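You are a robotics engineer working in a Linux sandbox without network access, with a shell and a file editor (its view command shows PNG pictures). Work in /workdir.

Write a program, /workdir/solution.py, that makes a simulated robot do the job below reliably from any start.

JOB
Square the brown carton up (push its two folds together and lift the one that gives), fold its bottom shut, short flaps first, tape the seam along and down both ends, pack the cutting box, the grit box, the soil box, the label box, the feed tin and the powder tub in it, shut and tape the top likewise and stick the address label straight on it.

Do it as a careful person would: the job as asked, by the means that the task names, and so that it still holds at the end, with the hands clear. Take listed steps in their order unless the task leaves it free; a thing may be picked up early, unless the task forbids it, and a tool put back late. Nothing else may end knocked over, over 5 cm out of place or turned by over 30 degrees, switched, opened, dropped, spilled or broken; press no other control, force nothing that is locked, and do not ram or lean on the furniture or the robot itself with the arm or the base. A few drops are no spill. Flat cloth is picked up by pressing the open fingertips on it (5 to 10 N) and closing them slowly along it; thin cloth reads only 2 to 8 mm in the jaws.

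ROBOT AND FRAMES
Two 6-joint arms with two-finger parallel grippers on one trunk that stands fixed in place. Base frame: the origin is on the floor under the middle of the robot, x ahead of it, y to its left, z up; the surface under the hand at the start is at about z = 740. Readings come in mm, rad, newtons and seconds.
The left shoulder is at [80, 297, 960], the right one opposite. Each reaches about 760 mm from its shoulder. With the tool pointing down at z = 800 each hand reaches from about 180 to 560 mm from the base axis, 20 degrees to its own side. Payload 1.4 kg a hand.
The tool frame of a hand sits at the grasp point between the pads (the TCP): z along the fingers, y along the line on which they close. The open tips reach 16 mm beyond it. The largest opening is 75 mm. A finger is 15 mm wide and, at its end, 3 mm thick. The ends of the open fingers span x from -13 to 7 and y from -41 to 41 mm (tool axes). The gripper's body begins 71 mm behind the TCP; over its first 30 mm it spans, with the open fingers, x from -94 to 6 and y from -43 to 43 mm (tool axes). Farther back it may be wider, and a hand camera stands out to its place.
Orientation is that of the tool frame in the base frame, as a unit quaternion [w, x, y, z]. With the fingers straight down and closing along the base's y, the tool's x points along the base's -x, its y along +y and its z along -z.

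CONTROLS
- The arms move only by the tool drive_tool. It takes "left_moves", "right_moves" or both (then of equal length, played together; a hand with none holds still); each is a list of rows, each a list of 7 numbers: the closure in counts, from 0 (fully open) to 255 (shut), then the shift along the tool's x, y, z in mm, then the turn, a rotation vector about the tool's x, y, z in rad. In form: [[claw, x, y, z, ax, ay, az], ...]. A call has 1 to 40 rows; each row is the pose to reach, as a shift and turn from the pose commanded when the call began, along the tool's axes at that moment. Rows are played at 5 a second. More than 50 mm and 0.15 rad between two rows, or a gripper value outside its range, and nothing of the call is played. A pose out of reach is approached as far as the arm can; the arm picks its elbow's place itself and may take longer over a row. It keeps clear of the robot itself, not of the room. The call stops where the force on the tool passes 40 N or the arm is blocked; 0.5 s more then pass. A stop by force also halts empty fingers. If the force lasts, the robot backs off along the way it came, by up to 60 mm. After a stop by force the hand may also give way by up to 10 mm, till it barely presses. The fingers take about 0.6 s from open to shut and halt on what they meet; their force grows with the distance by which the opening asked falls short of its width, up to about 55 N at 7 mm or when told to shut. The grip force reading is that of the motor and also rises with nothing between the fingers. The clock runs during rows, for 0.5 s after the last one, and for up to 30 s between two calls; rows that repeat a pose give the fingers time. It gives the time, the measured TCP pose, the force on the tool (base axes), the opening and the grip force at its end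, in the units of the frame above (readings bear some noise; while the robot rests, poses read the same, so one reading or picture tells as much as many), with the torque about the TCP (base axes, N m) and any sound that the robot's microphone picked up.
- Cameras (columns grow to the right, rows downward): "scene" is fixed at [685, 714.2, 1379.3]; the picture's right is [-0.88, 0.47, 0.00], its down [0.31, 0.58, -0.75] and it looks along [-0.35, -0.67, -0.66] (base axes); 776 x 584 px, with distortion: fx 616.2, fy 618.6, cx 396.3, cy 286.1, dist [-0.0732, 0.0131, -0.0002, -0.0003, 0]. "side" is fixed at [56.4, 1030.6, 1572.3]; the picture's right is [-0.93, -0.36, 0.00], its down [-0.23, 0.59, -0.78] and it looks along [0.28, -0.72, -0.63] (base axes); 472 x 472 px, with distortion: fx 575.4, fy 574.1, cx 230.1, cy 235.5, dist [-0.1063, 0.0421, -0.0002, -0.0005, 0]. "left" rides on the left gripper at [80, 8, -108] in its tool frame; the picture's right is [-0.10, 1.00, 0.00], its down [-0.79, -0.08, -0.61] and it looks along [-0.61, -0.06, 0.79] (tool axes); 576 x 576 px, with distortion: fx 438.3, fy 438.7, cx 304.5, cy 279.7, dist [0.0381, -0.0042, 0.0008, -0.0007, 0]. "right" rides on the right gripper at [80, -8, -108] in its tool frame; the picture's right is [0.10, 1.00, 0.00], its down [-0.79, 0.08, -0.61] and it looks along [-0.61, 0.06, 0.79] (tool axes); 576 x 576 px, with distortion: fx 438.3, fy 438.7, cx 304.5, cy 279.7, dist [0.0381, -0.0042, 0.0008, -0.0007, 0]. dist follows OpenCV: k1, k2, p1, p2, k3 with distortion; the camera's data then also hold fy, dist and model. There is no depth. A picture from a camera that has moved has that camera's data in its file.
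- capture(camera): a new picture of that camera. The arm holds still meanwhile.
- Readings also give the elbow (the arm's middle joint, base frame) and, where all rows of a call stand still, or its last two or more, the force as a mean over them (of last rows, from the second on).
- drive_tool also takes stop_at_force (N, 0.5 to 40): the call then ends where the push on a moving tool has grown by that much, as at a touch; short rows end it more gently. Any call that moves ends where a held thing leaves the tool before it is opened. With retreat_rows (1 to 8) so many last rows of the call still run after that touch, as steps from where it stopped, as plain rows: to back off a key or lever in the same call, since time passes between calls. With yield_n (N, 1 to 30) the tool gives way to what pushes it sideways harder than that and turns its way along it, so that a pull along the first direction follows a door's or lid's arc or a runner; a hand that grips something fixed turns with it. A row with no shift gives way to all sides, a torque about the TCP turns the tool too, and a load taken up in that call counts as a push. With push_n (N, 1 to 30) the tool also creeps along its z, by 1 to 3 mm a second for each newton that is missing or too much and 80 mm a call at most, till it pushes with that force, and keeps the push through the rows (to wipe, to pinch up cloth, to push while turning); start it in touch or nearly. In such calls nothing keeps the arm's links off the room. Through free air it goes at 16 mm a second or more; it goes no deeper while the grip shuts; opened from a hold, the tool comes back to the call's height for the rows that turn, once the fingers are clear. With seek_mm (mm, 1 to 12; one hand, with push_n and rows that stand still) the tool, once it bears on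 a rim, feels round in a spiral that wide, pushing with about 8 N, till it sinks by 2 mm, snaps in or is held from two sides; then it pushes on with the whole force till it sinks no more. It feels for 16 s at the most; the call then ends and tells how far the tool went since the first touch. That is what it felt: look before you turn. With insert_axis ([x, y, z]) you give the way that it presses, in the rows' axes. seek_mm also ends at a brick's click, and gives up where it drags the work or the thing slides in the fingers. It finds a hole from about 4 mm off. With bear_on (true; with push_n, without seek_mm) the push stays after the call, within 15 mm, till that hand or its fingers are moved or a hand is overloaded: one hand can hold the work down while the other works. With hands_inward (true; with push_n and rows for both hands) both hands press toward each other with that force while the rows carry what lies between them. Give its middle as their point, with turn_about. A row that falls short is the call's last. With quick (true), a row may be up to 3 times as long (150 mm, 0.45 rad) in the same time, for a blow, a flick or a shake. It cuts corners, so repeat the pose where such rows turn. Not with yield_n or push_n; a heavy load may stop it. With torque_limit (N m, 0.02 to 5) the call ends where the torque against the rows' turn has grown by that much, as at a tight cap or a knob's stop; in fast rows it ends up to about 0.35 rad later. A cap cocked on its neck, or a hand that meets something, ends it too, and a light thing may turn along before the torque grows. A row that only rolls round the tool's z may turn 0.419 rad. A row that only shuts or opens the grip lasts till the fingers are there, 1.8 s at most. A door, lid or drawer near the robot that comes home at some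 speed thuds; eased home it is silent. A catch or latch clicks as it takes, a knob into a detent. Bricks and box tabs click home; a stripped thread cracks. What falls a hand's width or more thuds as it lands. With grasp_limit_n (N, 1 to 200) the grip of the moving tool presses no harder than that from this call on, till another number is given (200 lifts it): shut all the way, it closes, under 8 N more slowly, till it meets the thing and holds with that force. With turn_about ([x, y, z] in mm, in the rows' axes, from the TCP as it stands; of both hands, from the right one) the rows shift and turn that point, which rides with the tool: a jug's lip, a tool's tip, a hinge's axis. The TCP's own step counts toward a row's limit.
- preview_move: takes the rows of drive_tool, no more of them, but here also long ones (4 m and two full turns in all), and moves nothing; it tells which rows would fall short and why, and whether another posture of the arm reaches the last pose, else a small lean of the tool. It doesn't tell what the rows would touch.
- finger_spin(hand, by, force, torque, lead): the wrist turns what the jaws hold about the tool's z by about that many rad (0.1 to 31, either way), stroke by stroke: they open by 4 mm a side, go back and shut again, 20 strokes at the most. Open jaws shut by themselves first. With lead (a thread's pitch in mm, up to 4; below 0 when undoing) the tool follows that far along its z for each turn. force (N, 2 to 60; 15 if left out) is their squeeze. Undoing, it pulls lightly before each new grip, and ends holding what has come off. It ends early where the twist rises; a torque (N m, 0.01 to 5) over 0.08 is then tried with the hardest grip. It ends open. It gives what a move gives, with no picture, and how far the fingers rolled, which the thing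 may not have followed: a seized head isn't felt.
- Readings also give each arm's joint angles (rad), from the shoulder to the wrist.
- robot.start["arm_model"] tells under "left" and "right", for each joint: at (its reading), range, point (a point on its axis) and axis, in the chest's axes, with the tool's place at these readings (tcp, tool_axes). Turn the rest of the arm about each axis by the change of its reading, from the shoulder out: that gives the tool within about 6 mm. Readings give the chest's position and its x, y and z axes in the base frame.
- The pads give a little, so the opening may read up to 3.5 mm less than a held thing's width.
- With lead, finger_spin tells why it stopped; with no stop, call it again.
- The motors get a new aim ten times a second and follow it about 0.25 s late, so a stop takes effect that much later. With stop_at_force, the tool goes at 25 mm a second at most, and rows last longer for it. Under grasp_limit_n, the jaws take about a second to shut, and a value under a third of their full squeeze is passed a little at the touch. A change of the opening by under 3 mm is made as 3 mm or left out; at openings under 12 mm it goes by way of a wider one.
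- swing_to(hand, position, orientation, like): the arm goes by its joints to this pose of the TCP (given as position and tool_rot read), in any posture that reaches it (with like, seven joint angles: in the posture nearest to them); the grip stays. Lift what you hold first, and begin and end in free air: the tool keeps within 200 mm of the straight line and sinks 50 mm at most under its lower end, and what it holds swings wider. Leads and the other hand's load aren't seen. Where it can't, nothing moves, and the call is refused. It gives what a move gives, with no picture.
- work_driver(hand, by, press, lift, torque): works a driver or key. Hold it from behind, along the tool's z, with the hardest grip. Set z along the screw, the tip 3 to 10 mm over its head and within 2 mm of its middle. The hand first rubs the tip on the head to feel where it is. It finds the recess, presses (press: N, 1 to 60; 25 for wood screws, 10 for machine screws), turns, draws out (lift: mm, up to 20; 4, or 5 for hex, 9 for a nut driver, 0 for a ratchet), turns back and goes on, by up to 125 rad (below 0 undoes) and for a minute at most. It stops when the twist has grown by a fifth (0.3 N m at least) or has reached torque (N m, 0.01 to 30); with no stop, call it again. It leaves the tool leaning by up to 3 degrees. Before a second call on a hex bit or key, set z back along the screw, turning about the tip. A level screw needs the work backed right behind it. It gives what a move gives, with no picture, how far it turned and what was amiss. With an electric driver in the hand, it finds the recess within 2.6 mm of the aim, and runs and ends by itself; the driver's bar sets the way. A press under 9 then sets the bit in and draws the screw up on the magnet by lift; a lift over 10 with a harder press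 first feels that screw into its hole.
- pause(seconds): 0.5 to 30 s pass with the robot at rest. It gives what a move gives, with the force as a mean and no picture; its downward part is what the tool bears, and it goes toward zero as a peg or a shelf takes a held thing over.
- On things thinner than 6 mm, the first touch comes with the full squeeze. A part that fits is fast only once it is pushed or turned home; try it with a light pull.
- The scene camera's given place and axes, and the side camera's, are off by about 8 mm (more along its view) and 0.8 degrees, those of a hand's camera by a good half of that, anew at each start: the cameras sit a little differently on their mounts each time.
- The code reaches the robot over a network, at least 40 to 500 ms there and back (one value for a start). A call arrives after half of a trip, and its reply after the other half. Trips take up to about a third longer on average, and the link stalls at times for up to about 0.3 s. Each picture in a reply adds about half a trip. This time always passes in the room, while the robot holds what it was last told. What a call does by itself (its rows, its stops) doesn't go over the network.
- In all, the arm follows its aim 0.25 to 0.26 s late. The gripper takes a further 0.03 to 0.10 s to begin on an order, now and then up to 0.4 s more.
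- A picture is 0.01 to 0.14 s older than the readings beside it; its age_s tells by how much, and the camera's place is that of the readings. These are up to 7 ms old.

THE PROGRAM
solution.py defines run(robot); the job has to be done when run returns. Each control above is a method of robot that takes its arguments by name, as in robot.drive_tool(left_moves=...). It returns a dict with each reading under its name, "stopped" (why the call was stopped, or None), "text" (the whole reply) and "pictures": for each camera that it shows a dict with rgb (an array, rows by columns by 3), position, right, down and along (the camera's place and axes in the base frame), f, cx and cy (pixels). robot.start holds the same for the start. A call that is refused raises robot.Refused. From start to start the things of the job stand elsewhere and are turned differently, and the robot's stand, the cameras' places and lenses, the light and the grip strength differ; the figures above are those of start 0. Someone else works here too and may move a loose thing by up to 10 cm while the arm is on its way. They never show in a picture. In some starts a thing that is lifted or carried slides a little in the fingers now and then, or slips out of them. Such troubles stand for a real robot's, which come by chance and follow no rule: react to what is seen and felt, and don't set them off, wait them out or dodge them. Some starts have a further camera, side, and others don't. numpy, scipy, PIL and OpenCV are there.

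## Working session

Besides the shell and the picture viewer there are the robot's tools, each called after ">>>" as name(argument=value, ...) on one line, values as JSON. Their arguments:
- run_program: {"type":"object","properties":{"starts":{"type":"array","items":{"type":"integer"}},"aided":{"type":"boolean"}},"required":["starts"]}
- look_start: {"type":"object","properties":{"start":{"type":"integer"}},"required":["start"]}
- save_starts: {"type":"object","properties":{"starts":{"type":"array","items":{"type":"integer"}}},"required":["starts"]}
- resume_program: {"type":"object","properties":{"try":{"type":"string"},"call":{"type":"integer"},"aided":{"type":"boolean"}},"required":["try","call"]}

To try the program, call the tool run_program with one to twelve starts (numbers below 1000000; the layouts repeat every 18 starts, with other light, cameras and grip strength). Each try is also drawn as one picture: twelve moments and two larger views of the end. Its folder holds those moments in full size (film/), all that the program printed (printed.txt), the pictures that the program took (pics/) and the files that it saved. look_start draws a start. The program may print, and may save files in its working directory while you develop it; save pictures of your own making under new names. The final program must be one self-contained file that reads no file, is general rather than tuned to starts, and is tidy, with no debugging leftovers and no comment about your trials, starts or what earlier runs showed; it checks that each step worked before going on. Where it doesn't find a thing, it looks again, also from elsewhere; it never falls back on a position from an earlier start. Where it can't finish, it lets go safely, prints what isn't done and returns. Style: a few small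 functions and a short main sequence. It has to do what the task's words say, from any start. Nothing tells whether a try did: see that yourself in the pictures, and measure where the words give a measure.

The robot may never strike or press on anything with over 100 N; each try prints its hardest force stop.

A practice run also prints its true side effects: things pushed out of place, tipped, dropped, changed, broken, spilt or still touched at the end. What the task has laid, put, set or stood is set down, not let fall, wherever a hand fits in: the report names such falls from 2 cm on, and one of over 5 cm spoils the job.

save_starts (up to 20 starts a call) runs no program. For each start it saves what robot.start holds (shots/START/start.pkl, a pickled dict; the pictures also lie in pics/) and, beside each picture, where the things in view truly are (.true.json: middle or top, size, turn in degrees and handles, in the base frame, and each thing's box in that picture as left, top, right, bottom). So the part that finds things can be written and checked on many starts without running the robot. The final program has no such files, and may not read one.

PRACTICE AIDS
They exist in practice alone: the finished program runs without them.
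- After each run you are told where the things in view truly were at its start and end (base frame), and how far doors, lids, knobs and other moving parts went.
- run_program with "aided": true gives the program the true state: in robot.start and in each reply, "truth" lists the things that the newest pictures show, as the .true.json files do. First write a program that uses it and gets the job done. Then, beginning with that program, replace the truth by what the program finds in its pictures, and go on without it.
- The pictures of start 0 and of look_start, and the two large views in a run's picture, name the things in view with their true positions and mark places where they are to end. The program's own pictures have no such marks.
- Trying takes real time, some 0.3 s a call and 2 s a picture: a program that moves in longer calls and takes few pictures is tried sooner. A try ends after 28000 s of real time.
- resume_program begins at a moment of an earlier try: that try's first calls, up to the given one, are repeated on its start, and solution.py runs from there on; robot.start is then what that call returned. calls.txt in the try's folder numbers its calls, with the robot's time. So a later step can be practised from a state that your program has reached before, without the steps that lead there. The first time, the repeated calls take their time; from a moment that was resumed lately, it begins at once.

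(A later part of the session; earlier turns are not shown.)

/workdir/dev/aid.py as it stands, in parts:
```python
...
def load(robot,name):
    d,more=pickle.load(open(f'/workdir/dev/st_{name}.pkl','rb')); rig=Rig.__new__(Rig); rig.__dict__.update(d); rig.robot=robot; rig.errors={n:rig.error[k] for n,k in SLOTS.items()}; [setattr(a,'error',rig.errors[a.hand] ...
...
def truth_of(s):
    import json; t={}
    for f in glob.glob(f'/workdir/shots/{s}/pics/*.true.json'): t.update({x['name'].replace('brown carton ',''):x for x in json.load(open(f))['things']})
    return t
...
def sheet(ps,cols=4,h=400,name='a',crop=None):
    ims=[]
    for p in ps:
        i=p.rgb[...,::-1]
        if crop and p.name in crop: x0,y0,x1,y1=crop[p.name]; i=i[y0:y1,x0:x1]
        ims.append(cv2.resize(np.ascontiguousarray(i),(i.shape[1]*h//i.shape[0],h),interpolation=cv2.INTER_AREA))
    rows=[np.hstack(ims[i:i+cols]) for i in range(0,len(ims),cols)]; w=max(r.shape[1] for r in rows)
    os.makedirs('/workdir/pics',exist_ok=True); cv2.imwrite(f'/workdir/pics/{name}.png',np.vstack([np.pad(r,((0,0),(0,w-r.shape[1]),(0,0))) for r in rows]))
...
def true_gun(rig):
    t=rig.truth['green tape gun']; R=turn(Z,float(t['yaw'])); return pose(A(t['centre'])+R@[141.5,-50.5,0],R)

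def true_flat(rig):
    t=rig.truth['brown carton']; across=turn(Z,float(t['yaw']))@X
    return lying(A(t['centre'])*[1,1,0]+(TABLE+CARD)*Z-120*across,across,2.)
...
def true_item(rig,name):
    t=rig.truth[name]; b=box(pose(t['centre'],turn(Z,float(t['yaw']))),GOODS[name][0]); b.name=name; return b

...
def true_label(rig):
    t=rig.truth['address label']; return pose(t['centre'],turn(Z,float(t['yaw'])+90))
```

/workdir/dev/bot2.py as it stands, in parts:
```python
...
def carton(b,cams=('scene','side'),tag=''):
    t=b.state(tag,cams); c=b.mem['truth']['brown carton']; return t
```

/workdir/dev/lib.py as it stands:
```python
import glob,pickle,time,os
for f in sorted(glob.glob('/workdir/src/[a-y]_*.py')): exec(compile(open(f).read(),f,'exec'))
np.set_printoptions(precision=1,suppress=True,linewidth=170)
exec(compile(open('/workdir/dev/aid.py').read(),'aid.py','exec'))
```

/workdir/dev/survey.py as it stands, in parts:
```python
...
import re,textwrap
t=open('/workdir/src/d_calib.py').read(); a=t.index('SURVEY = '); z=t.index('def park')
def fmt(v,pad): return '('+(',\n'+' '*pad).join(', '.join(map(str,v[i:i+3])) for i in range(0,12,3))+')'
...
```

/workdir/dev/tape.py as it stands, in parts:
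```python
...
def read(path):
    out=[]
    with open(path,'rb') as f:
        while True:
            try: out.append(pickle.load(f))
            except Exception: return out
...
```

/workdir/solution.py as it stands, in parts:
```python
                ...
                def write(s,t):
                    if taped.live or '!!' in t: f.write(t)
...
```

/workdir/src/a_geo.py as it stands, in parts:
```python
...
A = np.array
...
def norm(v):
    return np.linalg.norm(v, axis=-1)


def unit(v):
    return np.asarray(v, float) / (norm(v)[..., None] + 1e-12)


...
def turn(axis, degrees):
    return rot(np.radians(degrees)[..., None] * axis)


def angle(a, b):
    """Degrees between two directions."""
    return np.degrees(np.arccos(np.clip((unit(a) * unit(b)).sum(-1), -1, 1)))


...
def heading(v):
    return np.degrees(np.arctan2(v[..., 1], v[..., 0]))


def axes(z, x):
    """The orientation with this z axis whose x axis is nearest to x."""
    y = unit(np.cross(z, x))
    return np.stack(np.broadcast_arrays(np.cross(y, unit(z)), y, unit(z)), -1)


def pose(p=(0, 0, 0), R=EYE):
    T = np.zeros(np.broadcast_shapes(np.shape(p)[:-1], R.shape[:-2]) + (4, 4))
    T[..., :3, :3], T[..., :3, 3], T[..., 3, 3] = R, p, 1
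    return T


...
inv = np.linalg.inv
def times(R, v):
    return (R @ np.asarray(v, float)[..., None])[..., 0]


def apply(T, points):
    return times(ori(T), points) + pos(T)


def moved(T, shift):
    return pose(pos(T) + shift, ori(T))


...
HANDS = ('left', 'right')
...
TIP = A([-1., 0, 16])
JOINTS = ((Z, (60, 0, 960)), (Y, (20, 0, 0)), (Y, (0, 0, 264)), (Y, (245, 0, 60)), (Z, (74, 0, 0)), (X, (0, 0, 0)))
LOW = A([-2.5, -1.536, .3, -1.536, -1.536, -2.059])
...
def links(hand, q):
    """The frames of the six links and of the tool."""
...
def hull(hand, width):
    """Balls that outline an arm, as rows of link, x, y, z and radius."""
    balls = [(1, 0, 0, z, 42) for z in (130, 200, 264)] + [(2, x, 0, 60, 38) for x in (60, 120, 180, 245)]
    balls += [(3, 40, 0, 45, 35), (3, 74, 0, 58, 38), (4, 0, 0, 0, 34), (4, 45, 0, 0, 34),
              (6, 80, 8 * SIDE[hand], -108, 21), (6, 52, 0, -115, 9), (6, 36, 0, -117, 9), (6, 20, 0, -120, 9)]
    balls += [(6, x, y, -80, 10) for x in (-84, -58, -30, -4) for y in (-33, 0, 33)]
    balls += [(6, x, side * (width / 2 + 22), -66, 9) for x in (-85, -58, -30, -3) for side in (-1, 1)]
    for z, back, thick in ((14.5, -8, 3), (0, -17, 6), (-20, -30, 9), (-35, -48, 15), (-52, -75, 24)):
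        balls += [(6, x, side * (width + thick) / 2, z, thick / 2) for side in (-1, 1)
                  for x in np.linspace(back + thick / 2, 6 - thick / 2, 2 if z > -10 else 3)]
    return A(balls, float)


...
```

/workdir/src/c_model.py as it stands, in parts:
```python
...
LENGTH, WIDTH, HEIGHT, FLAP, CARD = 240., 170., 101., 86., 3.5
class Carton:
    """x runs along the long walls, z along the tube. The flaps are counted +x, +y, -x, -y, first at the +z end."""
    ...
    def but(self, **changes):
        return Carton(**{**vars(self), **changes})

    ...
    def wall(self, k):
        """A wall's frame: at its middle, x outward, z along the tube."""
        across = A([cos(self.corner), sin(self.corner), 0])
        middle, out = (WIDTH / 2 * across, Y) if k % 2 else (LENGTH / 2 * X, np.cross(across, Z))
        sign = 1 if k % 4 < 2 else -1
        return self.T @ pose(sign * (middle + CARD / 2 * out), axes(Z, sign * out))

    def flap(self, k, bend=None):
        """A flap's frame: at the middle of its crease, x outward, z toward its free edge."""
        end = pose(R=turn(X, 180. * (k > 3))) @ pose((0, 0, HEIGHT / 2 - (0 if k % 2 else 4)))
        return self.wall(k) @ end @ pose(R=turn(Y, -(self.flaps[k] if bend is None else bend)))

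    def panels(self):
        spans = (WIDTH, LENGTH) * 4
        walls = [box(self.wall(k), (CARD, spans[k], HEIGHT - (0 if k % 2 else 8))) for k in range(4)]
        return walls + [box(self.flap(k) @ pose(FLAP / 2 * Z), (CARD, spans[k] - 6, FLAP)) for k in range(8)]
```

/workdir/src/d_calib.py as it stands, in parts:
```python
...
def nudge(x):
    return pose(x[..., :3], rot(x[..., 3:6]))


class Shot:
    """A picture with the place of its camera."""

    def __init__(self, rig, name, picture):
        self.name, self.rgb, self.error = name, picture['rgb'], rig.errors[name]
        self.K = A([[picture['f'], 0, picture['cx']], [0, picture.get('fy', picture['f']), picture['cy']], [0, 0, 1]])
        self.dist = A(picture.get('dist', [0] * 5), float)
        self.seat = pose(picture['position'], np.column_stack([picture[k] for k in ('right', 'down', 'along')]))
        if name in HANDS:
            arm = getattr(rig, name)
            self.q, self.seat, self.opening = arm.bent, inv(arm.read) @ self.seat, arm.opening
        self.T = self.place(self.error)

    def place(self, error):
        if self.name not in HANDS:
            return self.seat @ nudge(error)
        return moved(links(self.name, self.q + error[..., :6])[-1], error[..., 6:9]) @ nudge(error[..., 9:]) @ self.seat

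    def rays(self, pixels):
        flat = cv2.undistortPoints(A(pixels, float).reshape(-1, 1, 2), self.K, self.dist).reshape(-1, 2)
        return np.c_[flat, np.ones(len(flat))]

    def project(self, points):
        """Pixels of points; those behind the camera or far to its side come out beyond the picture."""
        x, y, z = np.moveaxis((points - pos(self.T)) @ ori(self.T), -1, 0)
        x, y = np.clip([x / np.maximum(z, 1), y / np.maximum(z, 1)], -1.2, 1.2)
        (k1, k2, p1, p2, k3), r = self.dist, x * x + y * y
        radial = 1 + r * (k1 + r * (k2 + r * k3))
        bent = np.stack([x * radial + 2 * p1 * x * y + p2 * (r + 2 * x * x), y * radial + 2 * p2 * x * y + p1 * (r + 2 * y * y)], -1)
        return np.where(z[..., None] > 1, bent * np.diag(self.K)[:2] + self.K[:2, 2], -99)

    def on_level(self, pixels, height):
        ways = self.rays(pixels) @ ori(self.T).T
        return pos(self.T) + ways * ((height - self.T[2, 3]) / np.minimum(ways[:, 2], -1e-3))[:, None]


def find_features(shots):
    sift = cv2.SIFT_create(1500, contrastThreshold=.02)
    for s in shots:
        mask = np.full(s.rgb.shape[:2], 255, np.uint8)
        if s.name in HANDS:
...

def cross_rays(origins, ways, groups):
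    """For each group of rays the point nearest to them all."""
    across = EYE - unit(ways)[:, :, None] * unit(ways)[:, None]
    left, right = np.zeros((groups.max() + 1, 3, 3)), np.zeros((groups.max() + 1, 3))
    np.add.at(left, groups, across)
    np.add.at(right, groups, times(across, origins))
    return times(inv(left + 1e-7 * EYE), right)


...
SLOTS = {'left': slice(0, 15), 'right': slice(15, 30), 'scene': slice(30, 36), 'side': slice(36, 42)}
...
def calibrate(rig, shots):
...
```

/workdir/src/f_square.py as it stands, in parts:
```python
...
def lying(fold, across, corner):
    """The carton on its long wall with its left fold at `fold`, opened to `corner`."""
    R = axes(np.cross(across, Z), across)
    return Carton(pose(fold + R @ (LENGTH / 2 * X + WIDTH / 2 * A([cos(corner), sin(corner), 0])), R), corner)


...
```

```bash
cd /workdir; python3 - <<'E'
import re
p='src/d_calib.py'; s=open(p).read()
a=s.index('class Shot:'); b=s.index('def cross_rays')
new='''class Shot:
    """A picture, freed of distortion, with the place of its camera."""

    def __init__(self, rig, name, picture):
        self.name, self.error = name, rig.errors[name]
        self.K = A([[picture['f'], 0, picture['cx']], [0, picture.get('fy', picture['f']), picture['cy']], [0, 0, 1]])
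        maps = cv2.initUndistortRectifyMap(self.K, A(picture.get('dist', [0] * 5), float), None, self.K, picture['rgb'].shape[1::-1], cv2.CV_32F)
        self.rgb = cv2.remap(picture['rgb'], *maps, cv2.INTER_CUBIC, borderMode=cv2.BORDER_REPLICATE)
        self.seat = pose(picture['position'], np.column_stack([picture[k] for k in ('right', 'down', 'along')]))
        if name in HANDS:
            arm = getattr(rig, name)
            self.q, self.seat, self.opening = arm.bent, inv(arm.read) @ self.seat, arm.opening
            arm.seat = self.seat
        self.T = self.place(self.error)

    def place(self, error):
        if self.name not in HANDS:
            return self.seat @ nudge(error)
        return moved(links(self.name, self.q + error[..., :6])[-1], error[..., 6:9]) @ nudge(error[..., 9:]) @ self.seat

    def rays(self, pixels):
        return np.c_[pixels, np.ones(len(pixels))] @ inv(self.K).T

    def project(self, points):
        """Pixels of points; those behind the camera come out far beyond the picture."""
        M = (self.K @ inv(self.T)[:3]).astype(points.dtype)
        local = (points.reshape(-1, 3) @ M[:, :3].T + M[:, 3]).reshape(points.shape)
        return local[..., :2] / np.maximum(local[..., 2:], 1)

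    def clear(self):
        """Where the picture is not covered by the camera's own hand."""
        mask = np.full(self.rgb.shape[:2], 255, np.uint8)
        if self.name in HANDS:
            mask[430:] = 0
            for side in (-1, 1):
                finger = A([(x, side * (self.opening / 2 + y), z) for z, back, thick in FINGER for x in (back, 6) for y in (0, thick)])
                cv2.fillConvexPoly(mask, cv2.convexHull(self.project(apply(self.T @ inv(self.seat), finger)).astype(np.int32)), 0)
        return ndimage.minimum_filter(mask, 25)


def find_features(shots):
    sift = cv2.SIFT_create(1500, contrastThreshold=.02)
    for s in shots:
        points, looks = sift.detectAndCompute(cv2.cvtColor(s.rgb, cv2.COLOR_RGB2GRAY), s.clear())
        s.spots, s.looks = s.rays(A([p.pt for p in points]) - .25), np.sqrt(looks / looks.sum(1, keepdims=True))


'''
open('dev/d_calib_old.py','w').write(s)
open(p,'w').write(s[:a]+new+s[b:])
p='src/a_geo.py'; s=open(p).read()
s=s.replace("    for z, back, thick in ((14.5, -8, 3), (0, -17, 6), (-20, -30, 9), (-35, -48, 15), (-52, -75, 24)):","    for z, back, thick in FINGER:")
s=s.replace("JOINTS = (","FINGER = ((14.5, -8, 3), (0, -17, 6), (-20, -30, 9), (-35, -48, 15), (-52, -75, 24))    # z, least x, thickness\nJOINTS = (")
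open(p,'w').write(s)
E
cat > dev/mkset.py <<'E'
from lib import *
import sys,io,contextlib
def layout_of(truth):
    return min(range(18),key=lambda i:sum(norm(A(t['centre'])-truth[k]['centre']) if k in truth else 0 for k,t in truth_of(i).items() if k in GOODS or k=='brown carton'))
os.makedirs('/workdir/dev/set',exist_ok=True)
for f in sorted(glob.glob('/workdir/dev/sv_*.pkl'))[int(sys.argv[1])::2]:
    shots,truth,err=pickle.load(open(f,'rb')); i=layout_of(truth)
    err=np.zeros(42); rig=Record(error=err)
    for s in shots:
        if hasattr(s,'dist'):
            s.rgb=cv2.remap(s.rgb,*cv2.initUndistortRectifyMap(s.K,s.dist,None,s.K,s.rgb.shape[1::-1],cv2.CV_32F),cv2.INTER_CUBIC,borderMode=cv2.BORDER_REPLICATE); del s.dist
        s.error=err[SLOTS[s.name]]; s.T=s.place(s.error)
    with contextlib.redirect_stdout(io.StringIO()): pts=calibrate(rig,shots)
    for s in shots: del s.spots,s.looks
    t=truth_of(i); t.update(truth)
    pickle.dump(Record(shots=shots,truth=t,error=err,points=pts,layout=i),open(f'/workdir/dev/set/{i:02d}_{f[16:-4]}.pkl','wb')); print(i,f,len(pts))
E
cd dev; (OMP_NUM_THREADS=1 python3 mkset.py 0 & OMP_NUM_THREADS=1 python3 mkset.py 1; wait) | tr '\n' ';'; cat > t11.py <<'E'
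from lib import *
d=pickle.load(open(sorted(glob.glob('/workdir/dev/set/10*'))[0],'rb'))
ps=[]
for s in d.shots[:24]:
    m=s.clear(); im=s.rgb.copy(); im[(m>0)&(ndimage.minimum_filter(m,5)==0)]=(255,0,0); ps.append(Record(rgb=im,name=''))
sheet(ps,cols=8,h=220)
E
python3 t11.py
```

```text
13 /workdir/dev/sv_1442.pkl 358;5 /workdir/dev/sv_2009.pkl 404;14 /workdir/dev/sv_2067.pkl 420;15 /workdir/dev/sv_4856.pkl 366;2 /workdir/dev/sv_5470.pkl 389;17 /workdir/dev/sv_5839.pkl 316;6 /workdir/dev/sv_6201.pkl 309;0 /workdir/dev/sv_6850.pkl 372;0 /workdir/dev/sv_7086.pkl 417;11 /workdir/dev/sv_1175.pkl 392;1 /workdir/dev/sv_1839.pkl 389;16 /workdir/dev/sv_2026.pkl 318;9 /workdir/dev/sv_3896.pkl 248;8 /workdir/dev/sv_4921.pkl 295;10 /workdir/dev/sv_5550.pkl 432;4 /workdir/dev/sv_6170.pkl 290;3 /workdir/dev/sv_6606.pkl 413;7 /workdir/dev/sv_6950.pkl 406;12 /workdir/dev/sv_7615.pkl 339;
```

View /workdir/pics/a.png

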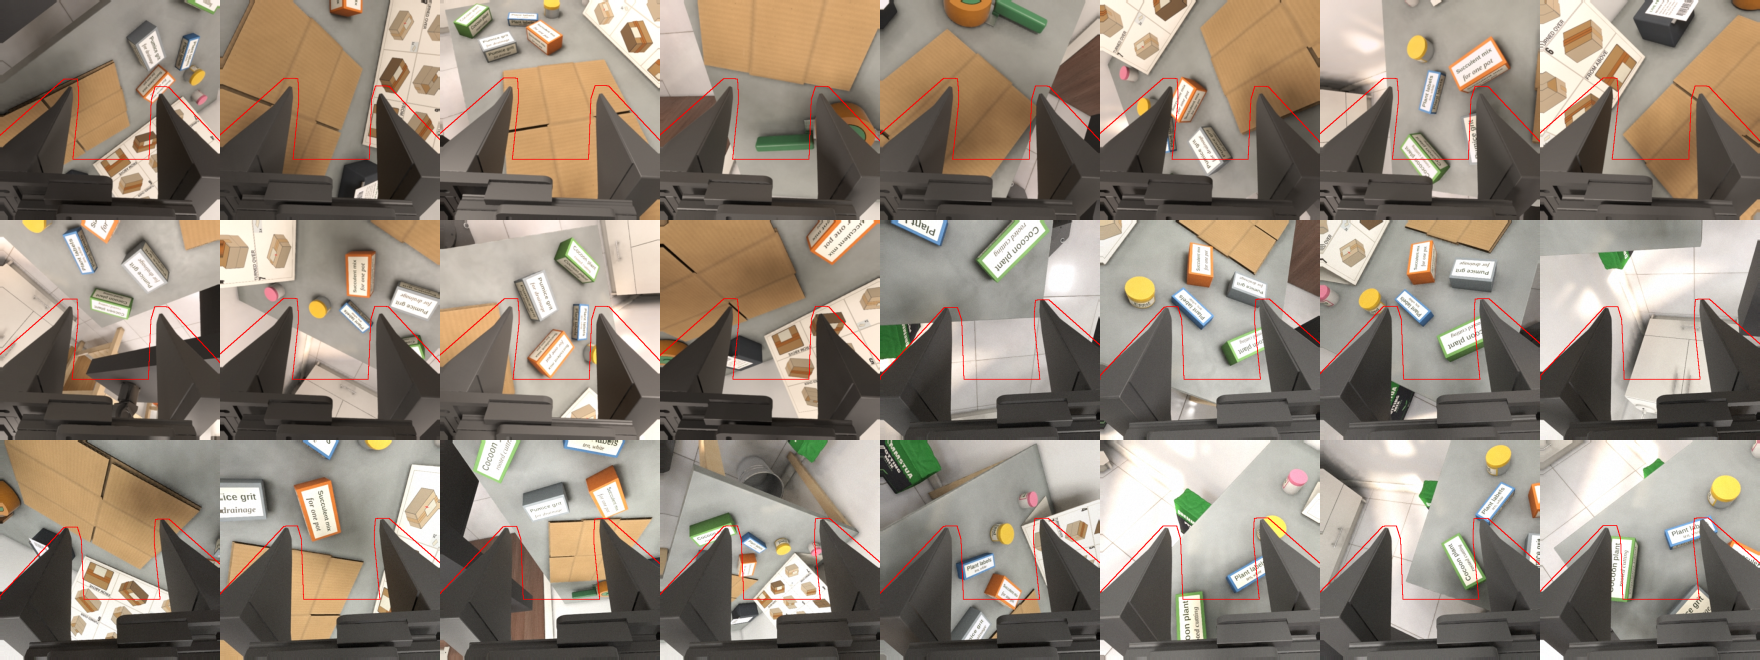

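```bash
cd /workdir; sed -i 's/mask\[430:\] = 0/mask[450:] = 0/' src/d_calib.py; cat >> dev/aid.py <<'E'
def dataset(pat='*'):
    for f in sorted(glob.glob(f'/workdir/dev/set/{pat}.pkl')): yield pickle.load(open(f,'rb'))
E
cd dev; cat > t11.py <<'E'
from lib import *
from collections import defaultdict
D=defaultdict(list)
def tint(rgb):
    L=np.log(cv2.GaussianBlur(rgb,(0,0),.8).astype(np.float32)+8); ab=L[...,::2]-L[...,1:2]
    f=ab[::4,::4].reshape(-1,2); g=np.zeros(2)
    for r in (.3,.2): g=np.median(f[norm(f-g)<r],0)
    return ab-g,L.mean(2),g
for d in dataset():
    rig=Record(truth=d.truth); P={}
    c=true_flat(rig); P['brown']=apply(pose(pos(c.T)*(1,1,0)+751*Z,turn(Z,float(d.truth['brown carton']['yaw']))),A([(a,b,0) for a in (-150,-50,50,150) for b in (-100,0,100)]))
    for n in GOODS:
        if n not in d.truth: print('no',n,d.layout); continue
        it=true_item(rig,n); h=it.half
        P[n]=apply(it.T,A([(0,0,h[2])]) if h[0]==h[1] else A([(s*(h[0]-2),0,h[2]) for s in (-1,1)]))
        if h[0]>h[1]: P[n+' end']=apply(it.T,A([(s*h[0],0,0) for s in (-1,1)])); P[n+' white']=apply(it.T,A([(s*(h[0]-9),t*(h[1]-9),h[2]) for s in (-1,1) for t in (-1,1)]))
    if 'green tape gun' in d.truth:
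        G=true_gun(rig); P['handle']=apply(G,A([(-230,33,16.)])); P['roll']=apply(G,A([(-102+46*cos(a),58+46*sin(a),24) for a in (0,90,180,270)])); P['hub']=apply(G,A([(-102+22,58,24.)]))
    else: print('no gun',d.layout)
    P['table']=A([(450,-330,740.),(560,-80,740)])
    for s in d.shots:
        ab,l,g=tint(s.rgb); m=s.clear(); D['cast'].append([*g,0])
        for k,p in P.items():
            if k.endswith('end'): p=p[[np.argmin(norm(p-pos(s.T)))]]
            for u,v in s.project(p).round().astype(int):
                if 0<=u<m.shape[1] and 0<=v<m.shape[0] and m[v,u]: D[k].append([*ab[v,u],l[v,u]])
np.set_printoptions(precision=2)
for k,v in D.items():
    v=A(v); ch=norm(v[:,:2]); hue=heading(v); ok=ch>.15
    print(f'{k:18}',len(v),'a',np.percentile(v[:,0],(15,50,85)),'b',np.percentile(v[:,1],(15,50,85)),'l',np.percentile(v[:,2],(15,50,85)),'hue',np.percentile(hue[ok],(10,50,90)).round() if ok.sum()>9 else '','chroma',np.percentile(ch,(10,50,90)))
E
python3 t11.py
```

```text
cast               494 a [-0.03  0.01  0.04] b [-0.06 -0.02  0.01] l [0. 0. 0.] hue  chroma [0.02 0.04 0.08]
brown              2122 a [0.18 0.19 0.2 ] b [-0.31 -0.3  -0.28] l [4.78 4.94 5.09] hue [-59. -58. -55.] chroma [0.33 0.35 0.37]
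powder tub         216 a [0.38 0.47 0.5 ] b [0.14 0.16 0.17] l [5.07 5.19 5.3 ] hue [17. 19. 21.] chroma [0.37 0.5  0.53]
label box          479 a [-0.28 -0.04 -0.01] b [-0.01  0.03  0.24] l [4.72 5.13 5.5 ] hue [135. 139. 142.] chroma [0.02 0.05 0.42]
label box end      246 a [-0.36 -0.19 -0.02] b [-0.    0.17  0.31] l [4.25 4.7  5.31] hue [135. 139. 142.] chroma [0.02 0.26 0.49]
label box white    949 a [-0.19 -0.03  0.  ] b [-0.03  0.02  0.18] l [4.97 5.3  5.53] hue [134. 139. 142.] chroma [0.02 0.06 0.34]
soil box white     851 a [-0.01  0.07  0.4 ] b [-0.46 -0.07 -0.  ] l [4.9  5.27 5.53] hue [-54. -46. -39.] chroma [0.02 0.1  0.7 ]
table              376 a [-0.02  0.08  0.19] b [-0.3  -0.12 -0.  ] l [4.76 4.96 5.14] hue [-60. -58. -55.] chroma [0.02 0.16 0.36]
grit box end       229 a [-0.06 -0.04 -0.01] b [-0.01  0.02  0.04] l [4.21 4.56 5.19] hue  chroma [0.02 0.05 0.08]
grit box white     883 a [-0.04 -0.02  0.01] b [-0.03  0.01  0.04] l [4.99 5.35 5.54] hue  chroma [0.02 0.04 0.06]
roll               319 a [0.01 0.25 0.37] b [-0.61 -0.4  -0.08] l [4.42 4.74 4.93] hue [-105.  -58.  -49.] chroma [0.04 0.49 0.73]
hub                81 a [-0.44 -0.36  0.15] b [-0.41 -0.29 -0.24] l [4.4  4.6  4.81] hue [-148. -145.  -62.] chroma [0.37 0.48 0.59]
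handle             76 a [-0.45 -0.39 -0.23] b [-0.29 -0.25 -0.14] l [4.39 4.69 4.79] hue [-148. -147. -146.] chroma [0.03 0.46 0.55]
soil box           427 a [-0.01  0.1   0.35] b [-0.39 -0.1  -0.  ] l [4.8  5.18 5.49] hue [-51. -45. -38.] chroma [0.02 0.14 0.7 ]
soil box end       228 a [0.1  0.52 0.55] b [-0.6  -0.54 -0.1 ] l [4.15 4.38 4.95] hue [-49. -46. -41.] chroma [0.06 0.76 0.82]
cutting box white  716 a [-0.27 -0.05  0.  ] b [-0.41 -0.08 -0.  ] l [4.83 5.25 5.52] hue [-128. -124. -121.] chroma [0.02 0.1  0.53]
grit box           437 a [-0.04 -0.02  0.  ] b [-0.02  0.    0.03] l [4.66 5.18 5.51] hue  chroma [0.01 0.03 0.06]
feed tin           222 a [0.12 0.17 0.19] b [-0.93 -0.88 -0.76] l [4.93 5.07 5.19] hue [-83. -79. -78.] chroma [0.75 0.9  0.96]
cutting box        360 a [-0.33 -0.12 -0.02] b [-0.5  -0.18 -0.01] l [4.55 4.97 5.41] hue [-126. -124. -121.] chroma [0.03 0.22 0.62]
cutting box end    193 a [-0.34 -0.31 -0.04] b [-0.51 -0.47 -0.06] l [3.95 4.2  4.72] hue [-126. -124. -121.] chroma [0.04 0.57 0.63]
```

```bash
cd /workdir/dev; cat > t11.py <<'E'
from lib import *
def ortho(shots,T,a,b,res=.5,facing=35):
    u,v=np.meshgrid(np.arange(-a,a,res),np.arange(b,-b,-res)); P=apply(T,np.stack([u,v,0*u],-1)); c=[]
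    for s in shots:
        q=s.project(P).astype(np.float32); m=cv2.remap(s.clear(),q[...,0],q[...,1],0)
        f=angle(pos(s.T)-pos(T),T[:3,2])
        c.append(((m>0).mean()*2-norm(pos(s.T)-pos(T))/500/max(.05,cos(f)),cv2.remap(s.rgb,q[...,0],q[...,1],cv2.INTER_CUBIC)))
    im=max(c,key=lambda x:x[0])[1][...,::-1].copy()
    for x in range(-int(a)//10*10+10,int(a),10): cv2.line(im,(int((x+a)/res),0),(int((x+a)/res),4+6*(x%50==0)),(0,0,255)); cv2.line(im,(int((x+a)/res),im.shape[0]-5),(int((x+a)/res),999),(0,0,255))
    for y in range(-int(b)//10*10+10,int(b),10): cv2.line(im,(0,int((b-y)/res)),(4+6*(y%50==0),int((b-y)/res)),(0,0,255))
    return im
d=next(dataset('12*')); rig=Record(truth=d.truth)
row1=[ortho(d.shots,true_item(rig,n).T@pose(true_item(rig,n).half[2]*Z),60,40,.4) for n in GOODS]
row2=[]
for n in GOODS:
    it=true_item(rig,n); 
    if it.half[0]==it.half[1]:
        s=min(d.shots,key=lambda s:norm(pos(s.T)-pos(it.T))/max(.01,sin(angle(pos(s.T)-pos(it.T),Z)))**2+1e5*(cv2.remap(s.clear(),*s.project(pos(it.T)[None,None]).astype(np.float32).transpose(2,0,1),0)[0,0]==0))
        o=unit((pos(s.T)-pos(it.T))*(1,1,0)); row2.append(ortho([s],pose(pos(it.T)+o*it.half[0],axes(o,np.cross(Z,o))),60,40,.4))
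    else: row2.append(ortho(d.shots,it.T@pose(-it.half[1]*Y,turn(X,90.)),60,40,.4))
row3=[ortho(d.shots,true_gun(rig)@pose((-140,40,24)),180,100,.5),ortho(d.shots,true_label(rig),100,100,.5),ortho(d.shots,pose(pos(true_flat(rig).T)*(1,1,0)+751*Z,turn(Z,float(d.truth['brown carton']['yaw']))),238,140,.7)]
rows=[np.hstack(r) for r in (row1,row2,row3)]; w=max(r.shape[1] for r in rows)
cv2.imwrite('/workdir/pics/a.png',np.vstack([np.pad(r,((0,0),(0,w-r.shape[1]),(0,0))) for r in rows]))
E
python3 t11.py
```

```text
(no output)
```

View /workdir/pics/a.png

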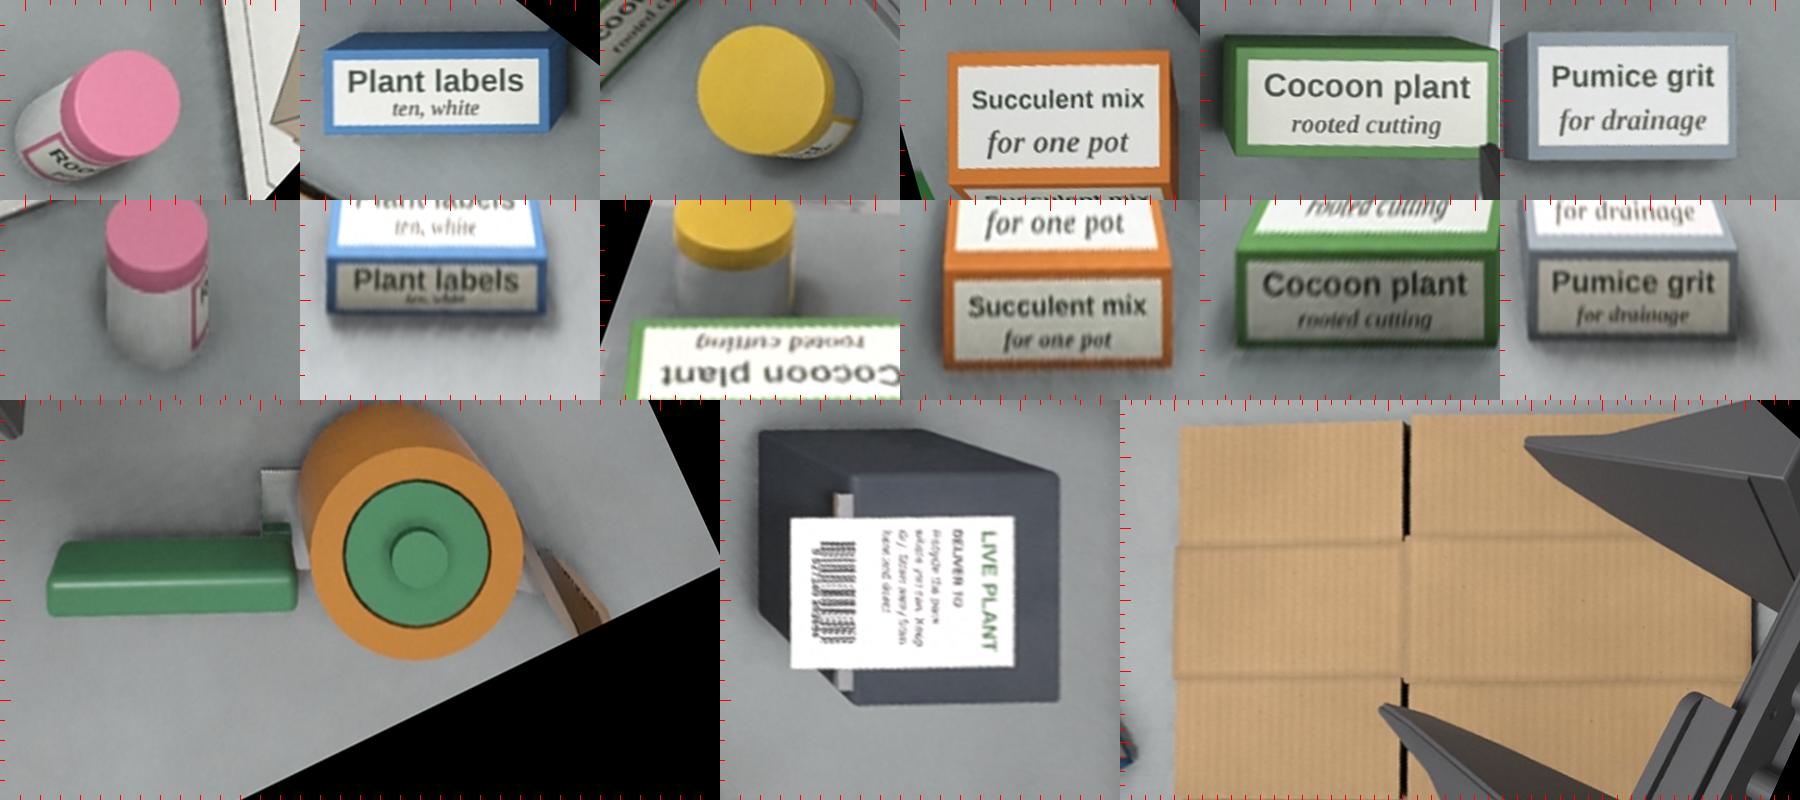

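```bash
cd /workdir; python3 - <<'E'
p='src/c_model.py'; s=open(p).read()
s=s.replace("across = A([cos(self.corner), sin(self.corner), 0])\n        middle","across = times(turn(Z, self.corner), X)\n        middle")
s=s.replace("self.flaps[k] if bend is None else bend","self.flaps[..., k]").replace("def flap(self, k, bend=None)","def flap(self, k)")
open(p,'w').write(s)
E
grep -n "flap([a-z\[\]0-9]*, " src/*.py dev/aid.py; cat > src/e_see.py <<'E'


# ---------------------------------------------------------------- finding things by the outlines of their colours

# Hue, and the range of saturation over which a pixel comes to count as this colour.
TINTS = {'card': (-55, .06, .3), 'tape': (-54, .42, .56), 'gun': (-146, .1, .4), 'soil box': (-46, .25, .65), 'feed tin': (-79, .2, .7),
         'powder tub': (19, .1, .4), 'label box': (139, .1, .35), 'cutting box': (-124, .1, .45)}


def colour_map(shot, colour):
    """How much each pixel is of a colour, from 0 to 1; for white, its brightness."""
    if not hasattr(shot, 'maps'):
        logs = np.log(cv2.GaussianBlur(shot.rgb, (0, 0), .7).astype(np.float32) + 8)
        tint = logs[..., ::2] - logs[..., 1:2]
        for radius in (.3, .2):
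            some = tint[::4, ::4].reshape(-1, 2)
            tint -= np.median(some[norm(some) <= max(radius, np.percentile(norm(some), 5))], axis=0)
        shot.hue, shot.chroma, shot.hidden = heading(tint), norm(tint), shot.clear() == 0
        shot.maps = {'white': (logs.mean(2) - shot.chroma) / .6}
    if colour not in shot.maps:
        hue, low, high = TINTS[colour]
        shot.maps[colour] = np.clip((shot.chroma - low) / (high - low), 0, 1) * np.clip(2 - np.abs(shot.hue - hue) / 11, 0, 1)
    return shot.maps[colour]


def outline(colour, T, size, count=3):
    """Points round a rectangle or, for one size, a disc in the xy plane of T, and their outward directions."""
    if len(size) == 1:
        outs = times(turn(Z, np.arange(0, 360, 90 / count)), X)
        points = outs * size[0] / 2
    else:
        outs = np.repeat([X, Y, -X, -Y], count, 0)
        points = (outs + np.tile(np.linspace(-.8, .8, count), 4)[:, None] * np.cross(Z, outs)) * (*size, 0) / 2
    back = ori(T).swapaxes(-1, -2)
    return colour, points @ back + pos(T)[..., None, :], outs @ back


def contrast(shots, outlines, gap):
    """For each of a batch of models the sum of the colour steps across its outlines, and how many were in view."""
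    total = seen = 0
    for colour, points, outs in outlines:
        pairs = np.stack([points - gap * outs, points + gap * outs]).astype(np.float32)
        for shot in shots:
            sharp = colour_map(shot, colour)
            soft = cv2.GaussianBlur(sharp, (0, 0), np.clip(.35 * gap * shot.K[0, 0] / norm(points[0, 0] - pos(shot.T)), .5, 8))
            soft[shot.hidden] = np.nan
            pixels = shot.project(pairs).reshape(2 * len(points), -1, 2)
            inner, outer = cv2.remap(soft, pixels, None, cv2.INTER_LINEAR, borderValue=np.nan).reshape(pairs.shape[:-1])
            total, seen = total + np.nansum(np.clip(inner - outer, -1, 1), 1), seen + np.isfinite(inner - outer).sum(1)
    return total, seen


def fit(shots, model, guess, spread, step, gaps=(12, 7, 4, 2.5, 1.6), doubt=np.inf):
    """The numbers within `spread` of a guess for which a model's outlines fit best, and the mean colour step there.

    `step` is the change of each number that moves the outlines by about 1 mm.
    """
    random, guess, spread, step = np.random.default_rng(0), A(guess, float), A(spread, float), A(step, float)
    count = int(np.clip(np.prod(1 + 1.6 * spread / (gaps[0] * step)), 300, 15000))
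    tries = np.vstack([guess, guess + spread * random.uniform(-1, 1, (count, len(guess)))])
    for gap in np.repeat(gaps, 2):
        total, seen = contrast(shots, model(tries), gap)
        score = total - ((tries - guess) / doubt) ** 2 @ np.ones(len(guess))
        order, leaders = np.argsort(-score), []
        while len(order) and len(leaders) < gap:
            kin = norm((tries[order] - tries[order[0]]) / step) < 2.5 * gap
            leaders.append(tries[order[kin][:4]].mean(0))
            order = order[~kin]
        best = score.argmax()
        tries = np.repeat(leaders, 400 // len(leaders), 0)
        tries = np.vstack([leaders, tries + .45 * gap * step * (spread > 0) * random.normal(size=tries.shape)])
    return tries[0], total[best] / (seen[best] + 10)


def flat_pose(numbers, height):
    """Level frames from rows of x, y and heading."""
    return pose(numbers[..., :3] * (1, 1, 0) + height * Z, turn(Z, numbers[..., 2]))


def goods_outlines(name, T):
    length, width, height = GOODS[name][0]
    top = moved(T, height / 2 * Z)
    if length == width:
        return [outline(name, moved(top, -down * Z), (length,)) for down in (0, 10)]
    white = [outline('white', top, (length - 8, .78 * width))]
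    return white + [outline(name, frame, (length, width)) for frame in (top, moved(top, -height * Z)) if name in TINTS]


def gun_outlines(T):
    """Round the frame of the gun's middle."""
    roll = T @ pose((-102, 60, 24) - GUN_MIDDLE)
    return [outline('gun', roll, (73,)), outline('card', roll, (106,)), outline('gun', T @ pose((-233, 33, 6) - GUN_MIDDLE), (126, 26), 5)]
E
cat > dev/t12.py <<'E'
from lib import *
import sys
for d in list(dataset())[int(sys.argv[1])::int(sys.argv[2])]:
    rig=Record(truth=d.truth); t0=time.time(); out=f'{d.layout:2}'
    for n,(size,_) in GOODS.items():
        rnd=size[0]==size[1]
        x,q=fit(d.shots,lambda p:goods_outlines(n,flat_pose(p,TABLE+size[2]/2)),(480,200,0),(320,300,0 if rnd else 90),(1,1,1.5))
        t=d.truth[n]; e=x[:2]-t['centre'][:2]; out+=f" | {n[:3]} {e[0]:4.1f} {e[1]:4.1f} {0 if rnd else (x[2]-t['yaw']+90)%180-90:4.1f} q{q:.2f}"
    x,q=fit(d.shots,lambda p:gun_outlines(flat_pose(p,TABLE+29)),(470,-420,5),(170,170,35),(1,1,.6))
    t=d.truth['green tape gun']; e=x[:2]-t['centre'][:2]; out+=f" | gun {e[0]:4.1f} {e[1]:4.1f} {x[2]-t['yaw']:4.1f} q{q:.2f}"
    x,q=fit(d.shots,lambda p:[outline('white',flat_pose(p,815),LABEL[:2],4)],(680,-260,0),(180,200,40),(1,1,1.2))
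    t=d.truth['address label']; e=x[:2]-t['centre'][:2]; out+=f" | lab {e[0]:4.1f} {e[1]:4.1f} {x[2]-t['yaw']-90:4.1f} q{q:.2f}"
    print(out,round(time.time()-t0))
E
cd dev; export OMP_NUM_THREADS=1; time (python3 t12.py 0 6 & python3 t12.py 1 6; wait)
```

```text
 0 | pow -3.9  0.6  0.0 q0.32 | lab -2.3  0.4 -0.1 q0.48 | fee -4.1 -0.2  0.0 q0.32 | soi -3.3 -1.1 -0.1 q0.49 | cut -2.7  0.2  0.3 q0.45 | gri 95.4 123.1 -12.1 q0.66 | gun -2.6 -1.0  2.0 q0.27 | lab -5.6  2.5  1.0 q0.44 9
 6 | pow -8.7 -0.7  0.0 q0.42 | lab -8.8  0.1 -0.7 q0.57 | fee -9.1 -0.3  0.0 q0.41 | soi -8.2  0.4 -0.6 q0.55 | cut -8.6 -1.0 -0.2 q0.36 | gri 153.1 123.9 -1.4 q0.61 | gun -13.6 -0.4  0.4 q0.28 | lab -10.0  0.2  0.3 q0.75 9
12 | pow -8.0  0.4  0.0 q0.39 | lab -6.4  0.7 -0.3 q0.53 | fee -6.7  0.9  0.0 q0.42 | soi -7.4 -0.3  0.5 q0.49 | cut -6.5  1.3 -0.8 q0.56 | gri -20.7 105.8 52.2 q0.72 | gun -9.1  0.7  1.4 q0.27 | lab -9.5  3.2  0.2 q0.61 10
 0 | pow -0.8  8.5  0.0 q0.33 | lab  0.4  6.7  0.4 q0.51 | fee -3.1  6.7  0.0 q0.31 | soi -2.1  4.9  0.6 q0.44 | cut -2.2  4.5  1.1 q0.40 | gri 97.0 128.7 -11.7 q0.55 | gun  7.1  4.3  3.4 q0.21 | lab  2.0 12.7  2.1 q0.53 9
 5 | pow -15.0 -1.4  0.0 q0.39 | lab -15.9 -2.5 -0.5 q0.47 | fee -15.5 -0.8  0.0 q0.25 | soi -15.9 -1.9 -0.0 q0.40 | cut -14.9 -1.3  0.5 q0.53 | gri 133.4 98.9 30.1 q0.72 | gun -15.7 -0.7  1.6 q0.20 | lab -20.1  6.0  0.7 q0.33 9
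11 | pow -7.1 -0.8  0.0 q0.30 | lab -7.2 -0.3  0.1 q0.51 | fee -8.7 -1.6  0.0 q0.34 | soi -7.3 -0.6 -0.9 q0.50 | cut -7.3  0.3  0.5 q0.53 | gri 163.3 -92.4 59.8 q0.72 | gun -9.1 -1.5  1.7 q0.23 | lab -7.8  0.8  0.4 q0.64 10
17 | pow -5.0 -1.2  0.0 q0.39 | lab -5.5 -0.4 -0.1 q0.56 | fee -6.1 -1.0  0.0 q0.41 | soi -3.9 -0.4 -1.2 q0.47 | cut -4.2  2.1 -0.7 q0.39 | gri -5.2  1.1 -0.2 q0.58 | gun -10.8 -0.8 -0.4 q0.25 | lab -12.0 -1.3 -0.1 q0.52 9
real	0m39.012s
user	1m4.909s
sys	0m3.027s
```

```bash
cd /workdir; python3 - <<'E'
p='src/e_see.py'; s=open(p).read()
s=s.replace("""        shot.maps = {'white': (logs.mean(2) - shot.chroma) / .6}
""","""        shot.maps = {'white': (logs.mean(2) - shot.chroma) / .6, 'grit box': np.where(shot.chroma < .25, logs.mean(2) / .6, np.nan)}
""")
s=s.replace("""    white = [outline('white', top, (length - 8, .78 * width))]
    return white + [outline(name, frame, (length, width)) for frame in (top, moved(top, -height * Z)) if name in TINTS]
""","""    if name not in TINTS:
        return [outline(name, top, (length - 8, .78 * width))]
    return [outline('white', top, (length - 8, .78 * width))] + [outline(name, moved(top, -down * Z), (length, width)) for down in (0, height)]
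""")
s+='''

def carton_outlines(carton):
    return [outline('card', b.T @ pose(R=axes(X, Y)), 2 * b.half[1:]) for b in carton.panels()]


def resting(carton):
    """The carton raised or lowered on to the table."""
    lowest = np.min([b.T[..., 2, 3] - np.abs(b.T[..., 2, :3]) @ b.half for b in carton.panels()], axis=0)
    return carton.but(T=moved(carton.T, (TABLE - lowest)[..., None] * Z))


def fit_carton(shots, carton, shift=110, swing=30, corner=0, flaps=0):
    """The carton as it is seen, given how far its place, heading, corner and flaps may be from what is expected."""
    def varied(n):
        T = pose(n[..., :3] * (1, 1, 0), turn(Z, n[..., 2]) @ ori(carton.T))
        return resting(Carton(T, n[..., 3], n[..., 4:]))
    guess, spread = np.r_[pos(carton.T)[:2], 0, carton.corner, carton.flaps], np.r_[shift, shift, swing, corner, flaps + np.zeros(8)]
    step = np.r_[1, 1, .45, .5, [.8] * 8]
    model = lambda n: carton_outlines(varied(n))
    rough = fit(shots, model, guess, spread * (np.arange(12) < 3), step, (18, 10))[0]
    numbers, quality = fit(shots, model, rough, np.r_[8, 8, 4, spread[3:]], step, (7, 4, 2.5, 1.6), np.r_[[np.inf] * 3, spread[3:] + 1])
    return varied(numbers), quality
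'''
open(p,'w').write(s)
p='src/c_model.py'; s=open(p).read()
open(p,'w').write(s)
E
cat > dev/t12.py <<'E'
from lib import *
import sys
for d in list(dataset())[int(sys.argv[1])::int(sys.argv[2])]:
    rig=Record(truth=d.truth); t0=time.time(); F={}; Tr={}; Q={}
    for n,(size,_) in GOODS.items():
        rnd=size[0]==size[1]
        F[n],Q[n]=fit(d.shots,lambda p:goods_outlines(n,flat_pose(p,TABLE+size[2]/2)),(480,200,0),(320,300,0 if rnd else 90),(1,1,1.5))
        t=d.truth[n]; Tr[n]=A([*t['centre'][:2],np.nan if rnd else t['yaw']])
    F['gun'],Q['gun']=fit(d.shots,lambda p:gun_outlines(flat_pose(p,TABLE+29)),(470,-420,5),(170,170,35),(1,1,.6))
    t=d.truth['green tape gun']; Tr['gun']=A([*t['centre'][:2],t['yaw']])
    F['adr'],Q['adr']=fit(d.shots,lambda p:[outline('white',flat_pose(p,815),LABEL[:2],4)],(680,-260,0),(180,200,40),(1,1,1.2))
    t=d.truth['address label']; Tr['adr']=A([*t['centre'][:2],t['yaw']+90])
    c,Q['car']=fit_carton(d.shots,lying(A([430,90,TABLE+CARD]),-Y,2.),190,35); F['car']=A([*pos(c.T)[:2],heading(c.T[:3,0])])
    c=true_flat(rig); Tr['car']=A([*pos(c.T)[:2],heading(c.T[:3,0])])
    f,t=A(list(F.values())),A(list(Tr.values())); ok=norm(f-t)[:]*0==0; ok=norm((f-t)[:,:2])<40
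    M=cv2.estimateAffinePartial2D(t[ok,:2],f[ok,:2],method=cv2.LMEDS)[0]; a=np.degrees(np.arctan2(M[1,0],M[0,0])); sc=np.hypot(M[0,0],M[1,0])
    e=f[:,:2]-t[:,:2]@M[:,:2].T-M[:,2]; ea=(f[:,2]-t[:,2]-a+90)%180-90
    print(f'{d.layout:2} off',(M@(450,0,1)-(450,0)).round(),f'{a:.1f} {sc:.3f}',' '.join(f"|{n[:3]} {x[0]:.0f} {x[1]:.0f} {y:.1f} q{Q[n]*100:.0f}" for n,x,y in zip(F,e,ea)).replace(' nan',''),round(time.time()-t0))
E
cd dev; export OMP_NUM_THREADS=1; time (python3 t12.py 0 2 & python3 t12.py 1 2; wait)
```

```text
bash:  9373 Killed                     python3 t12.py 1 2

real	3m16.236s
user	3m12.960s
sys	0m30.191s
```

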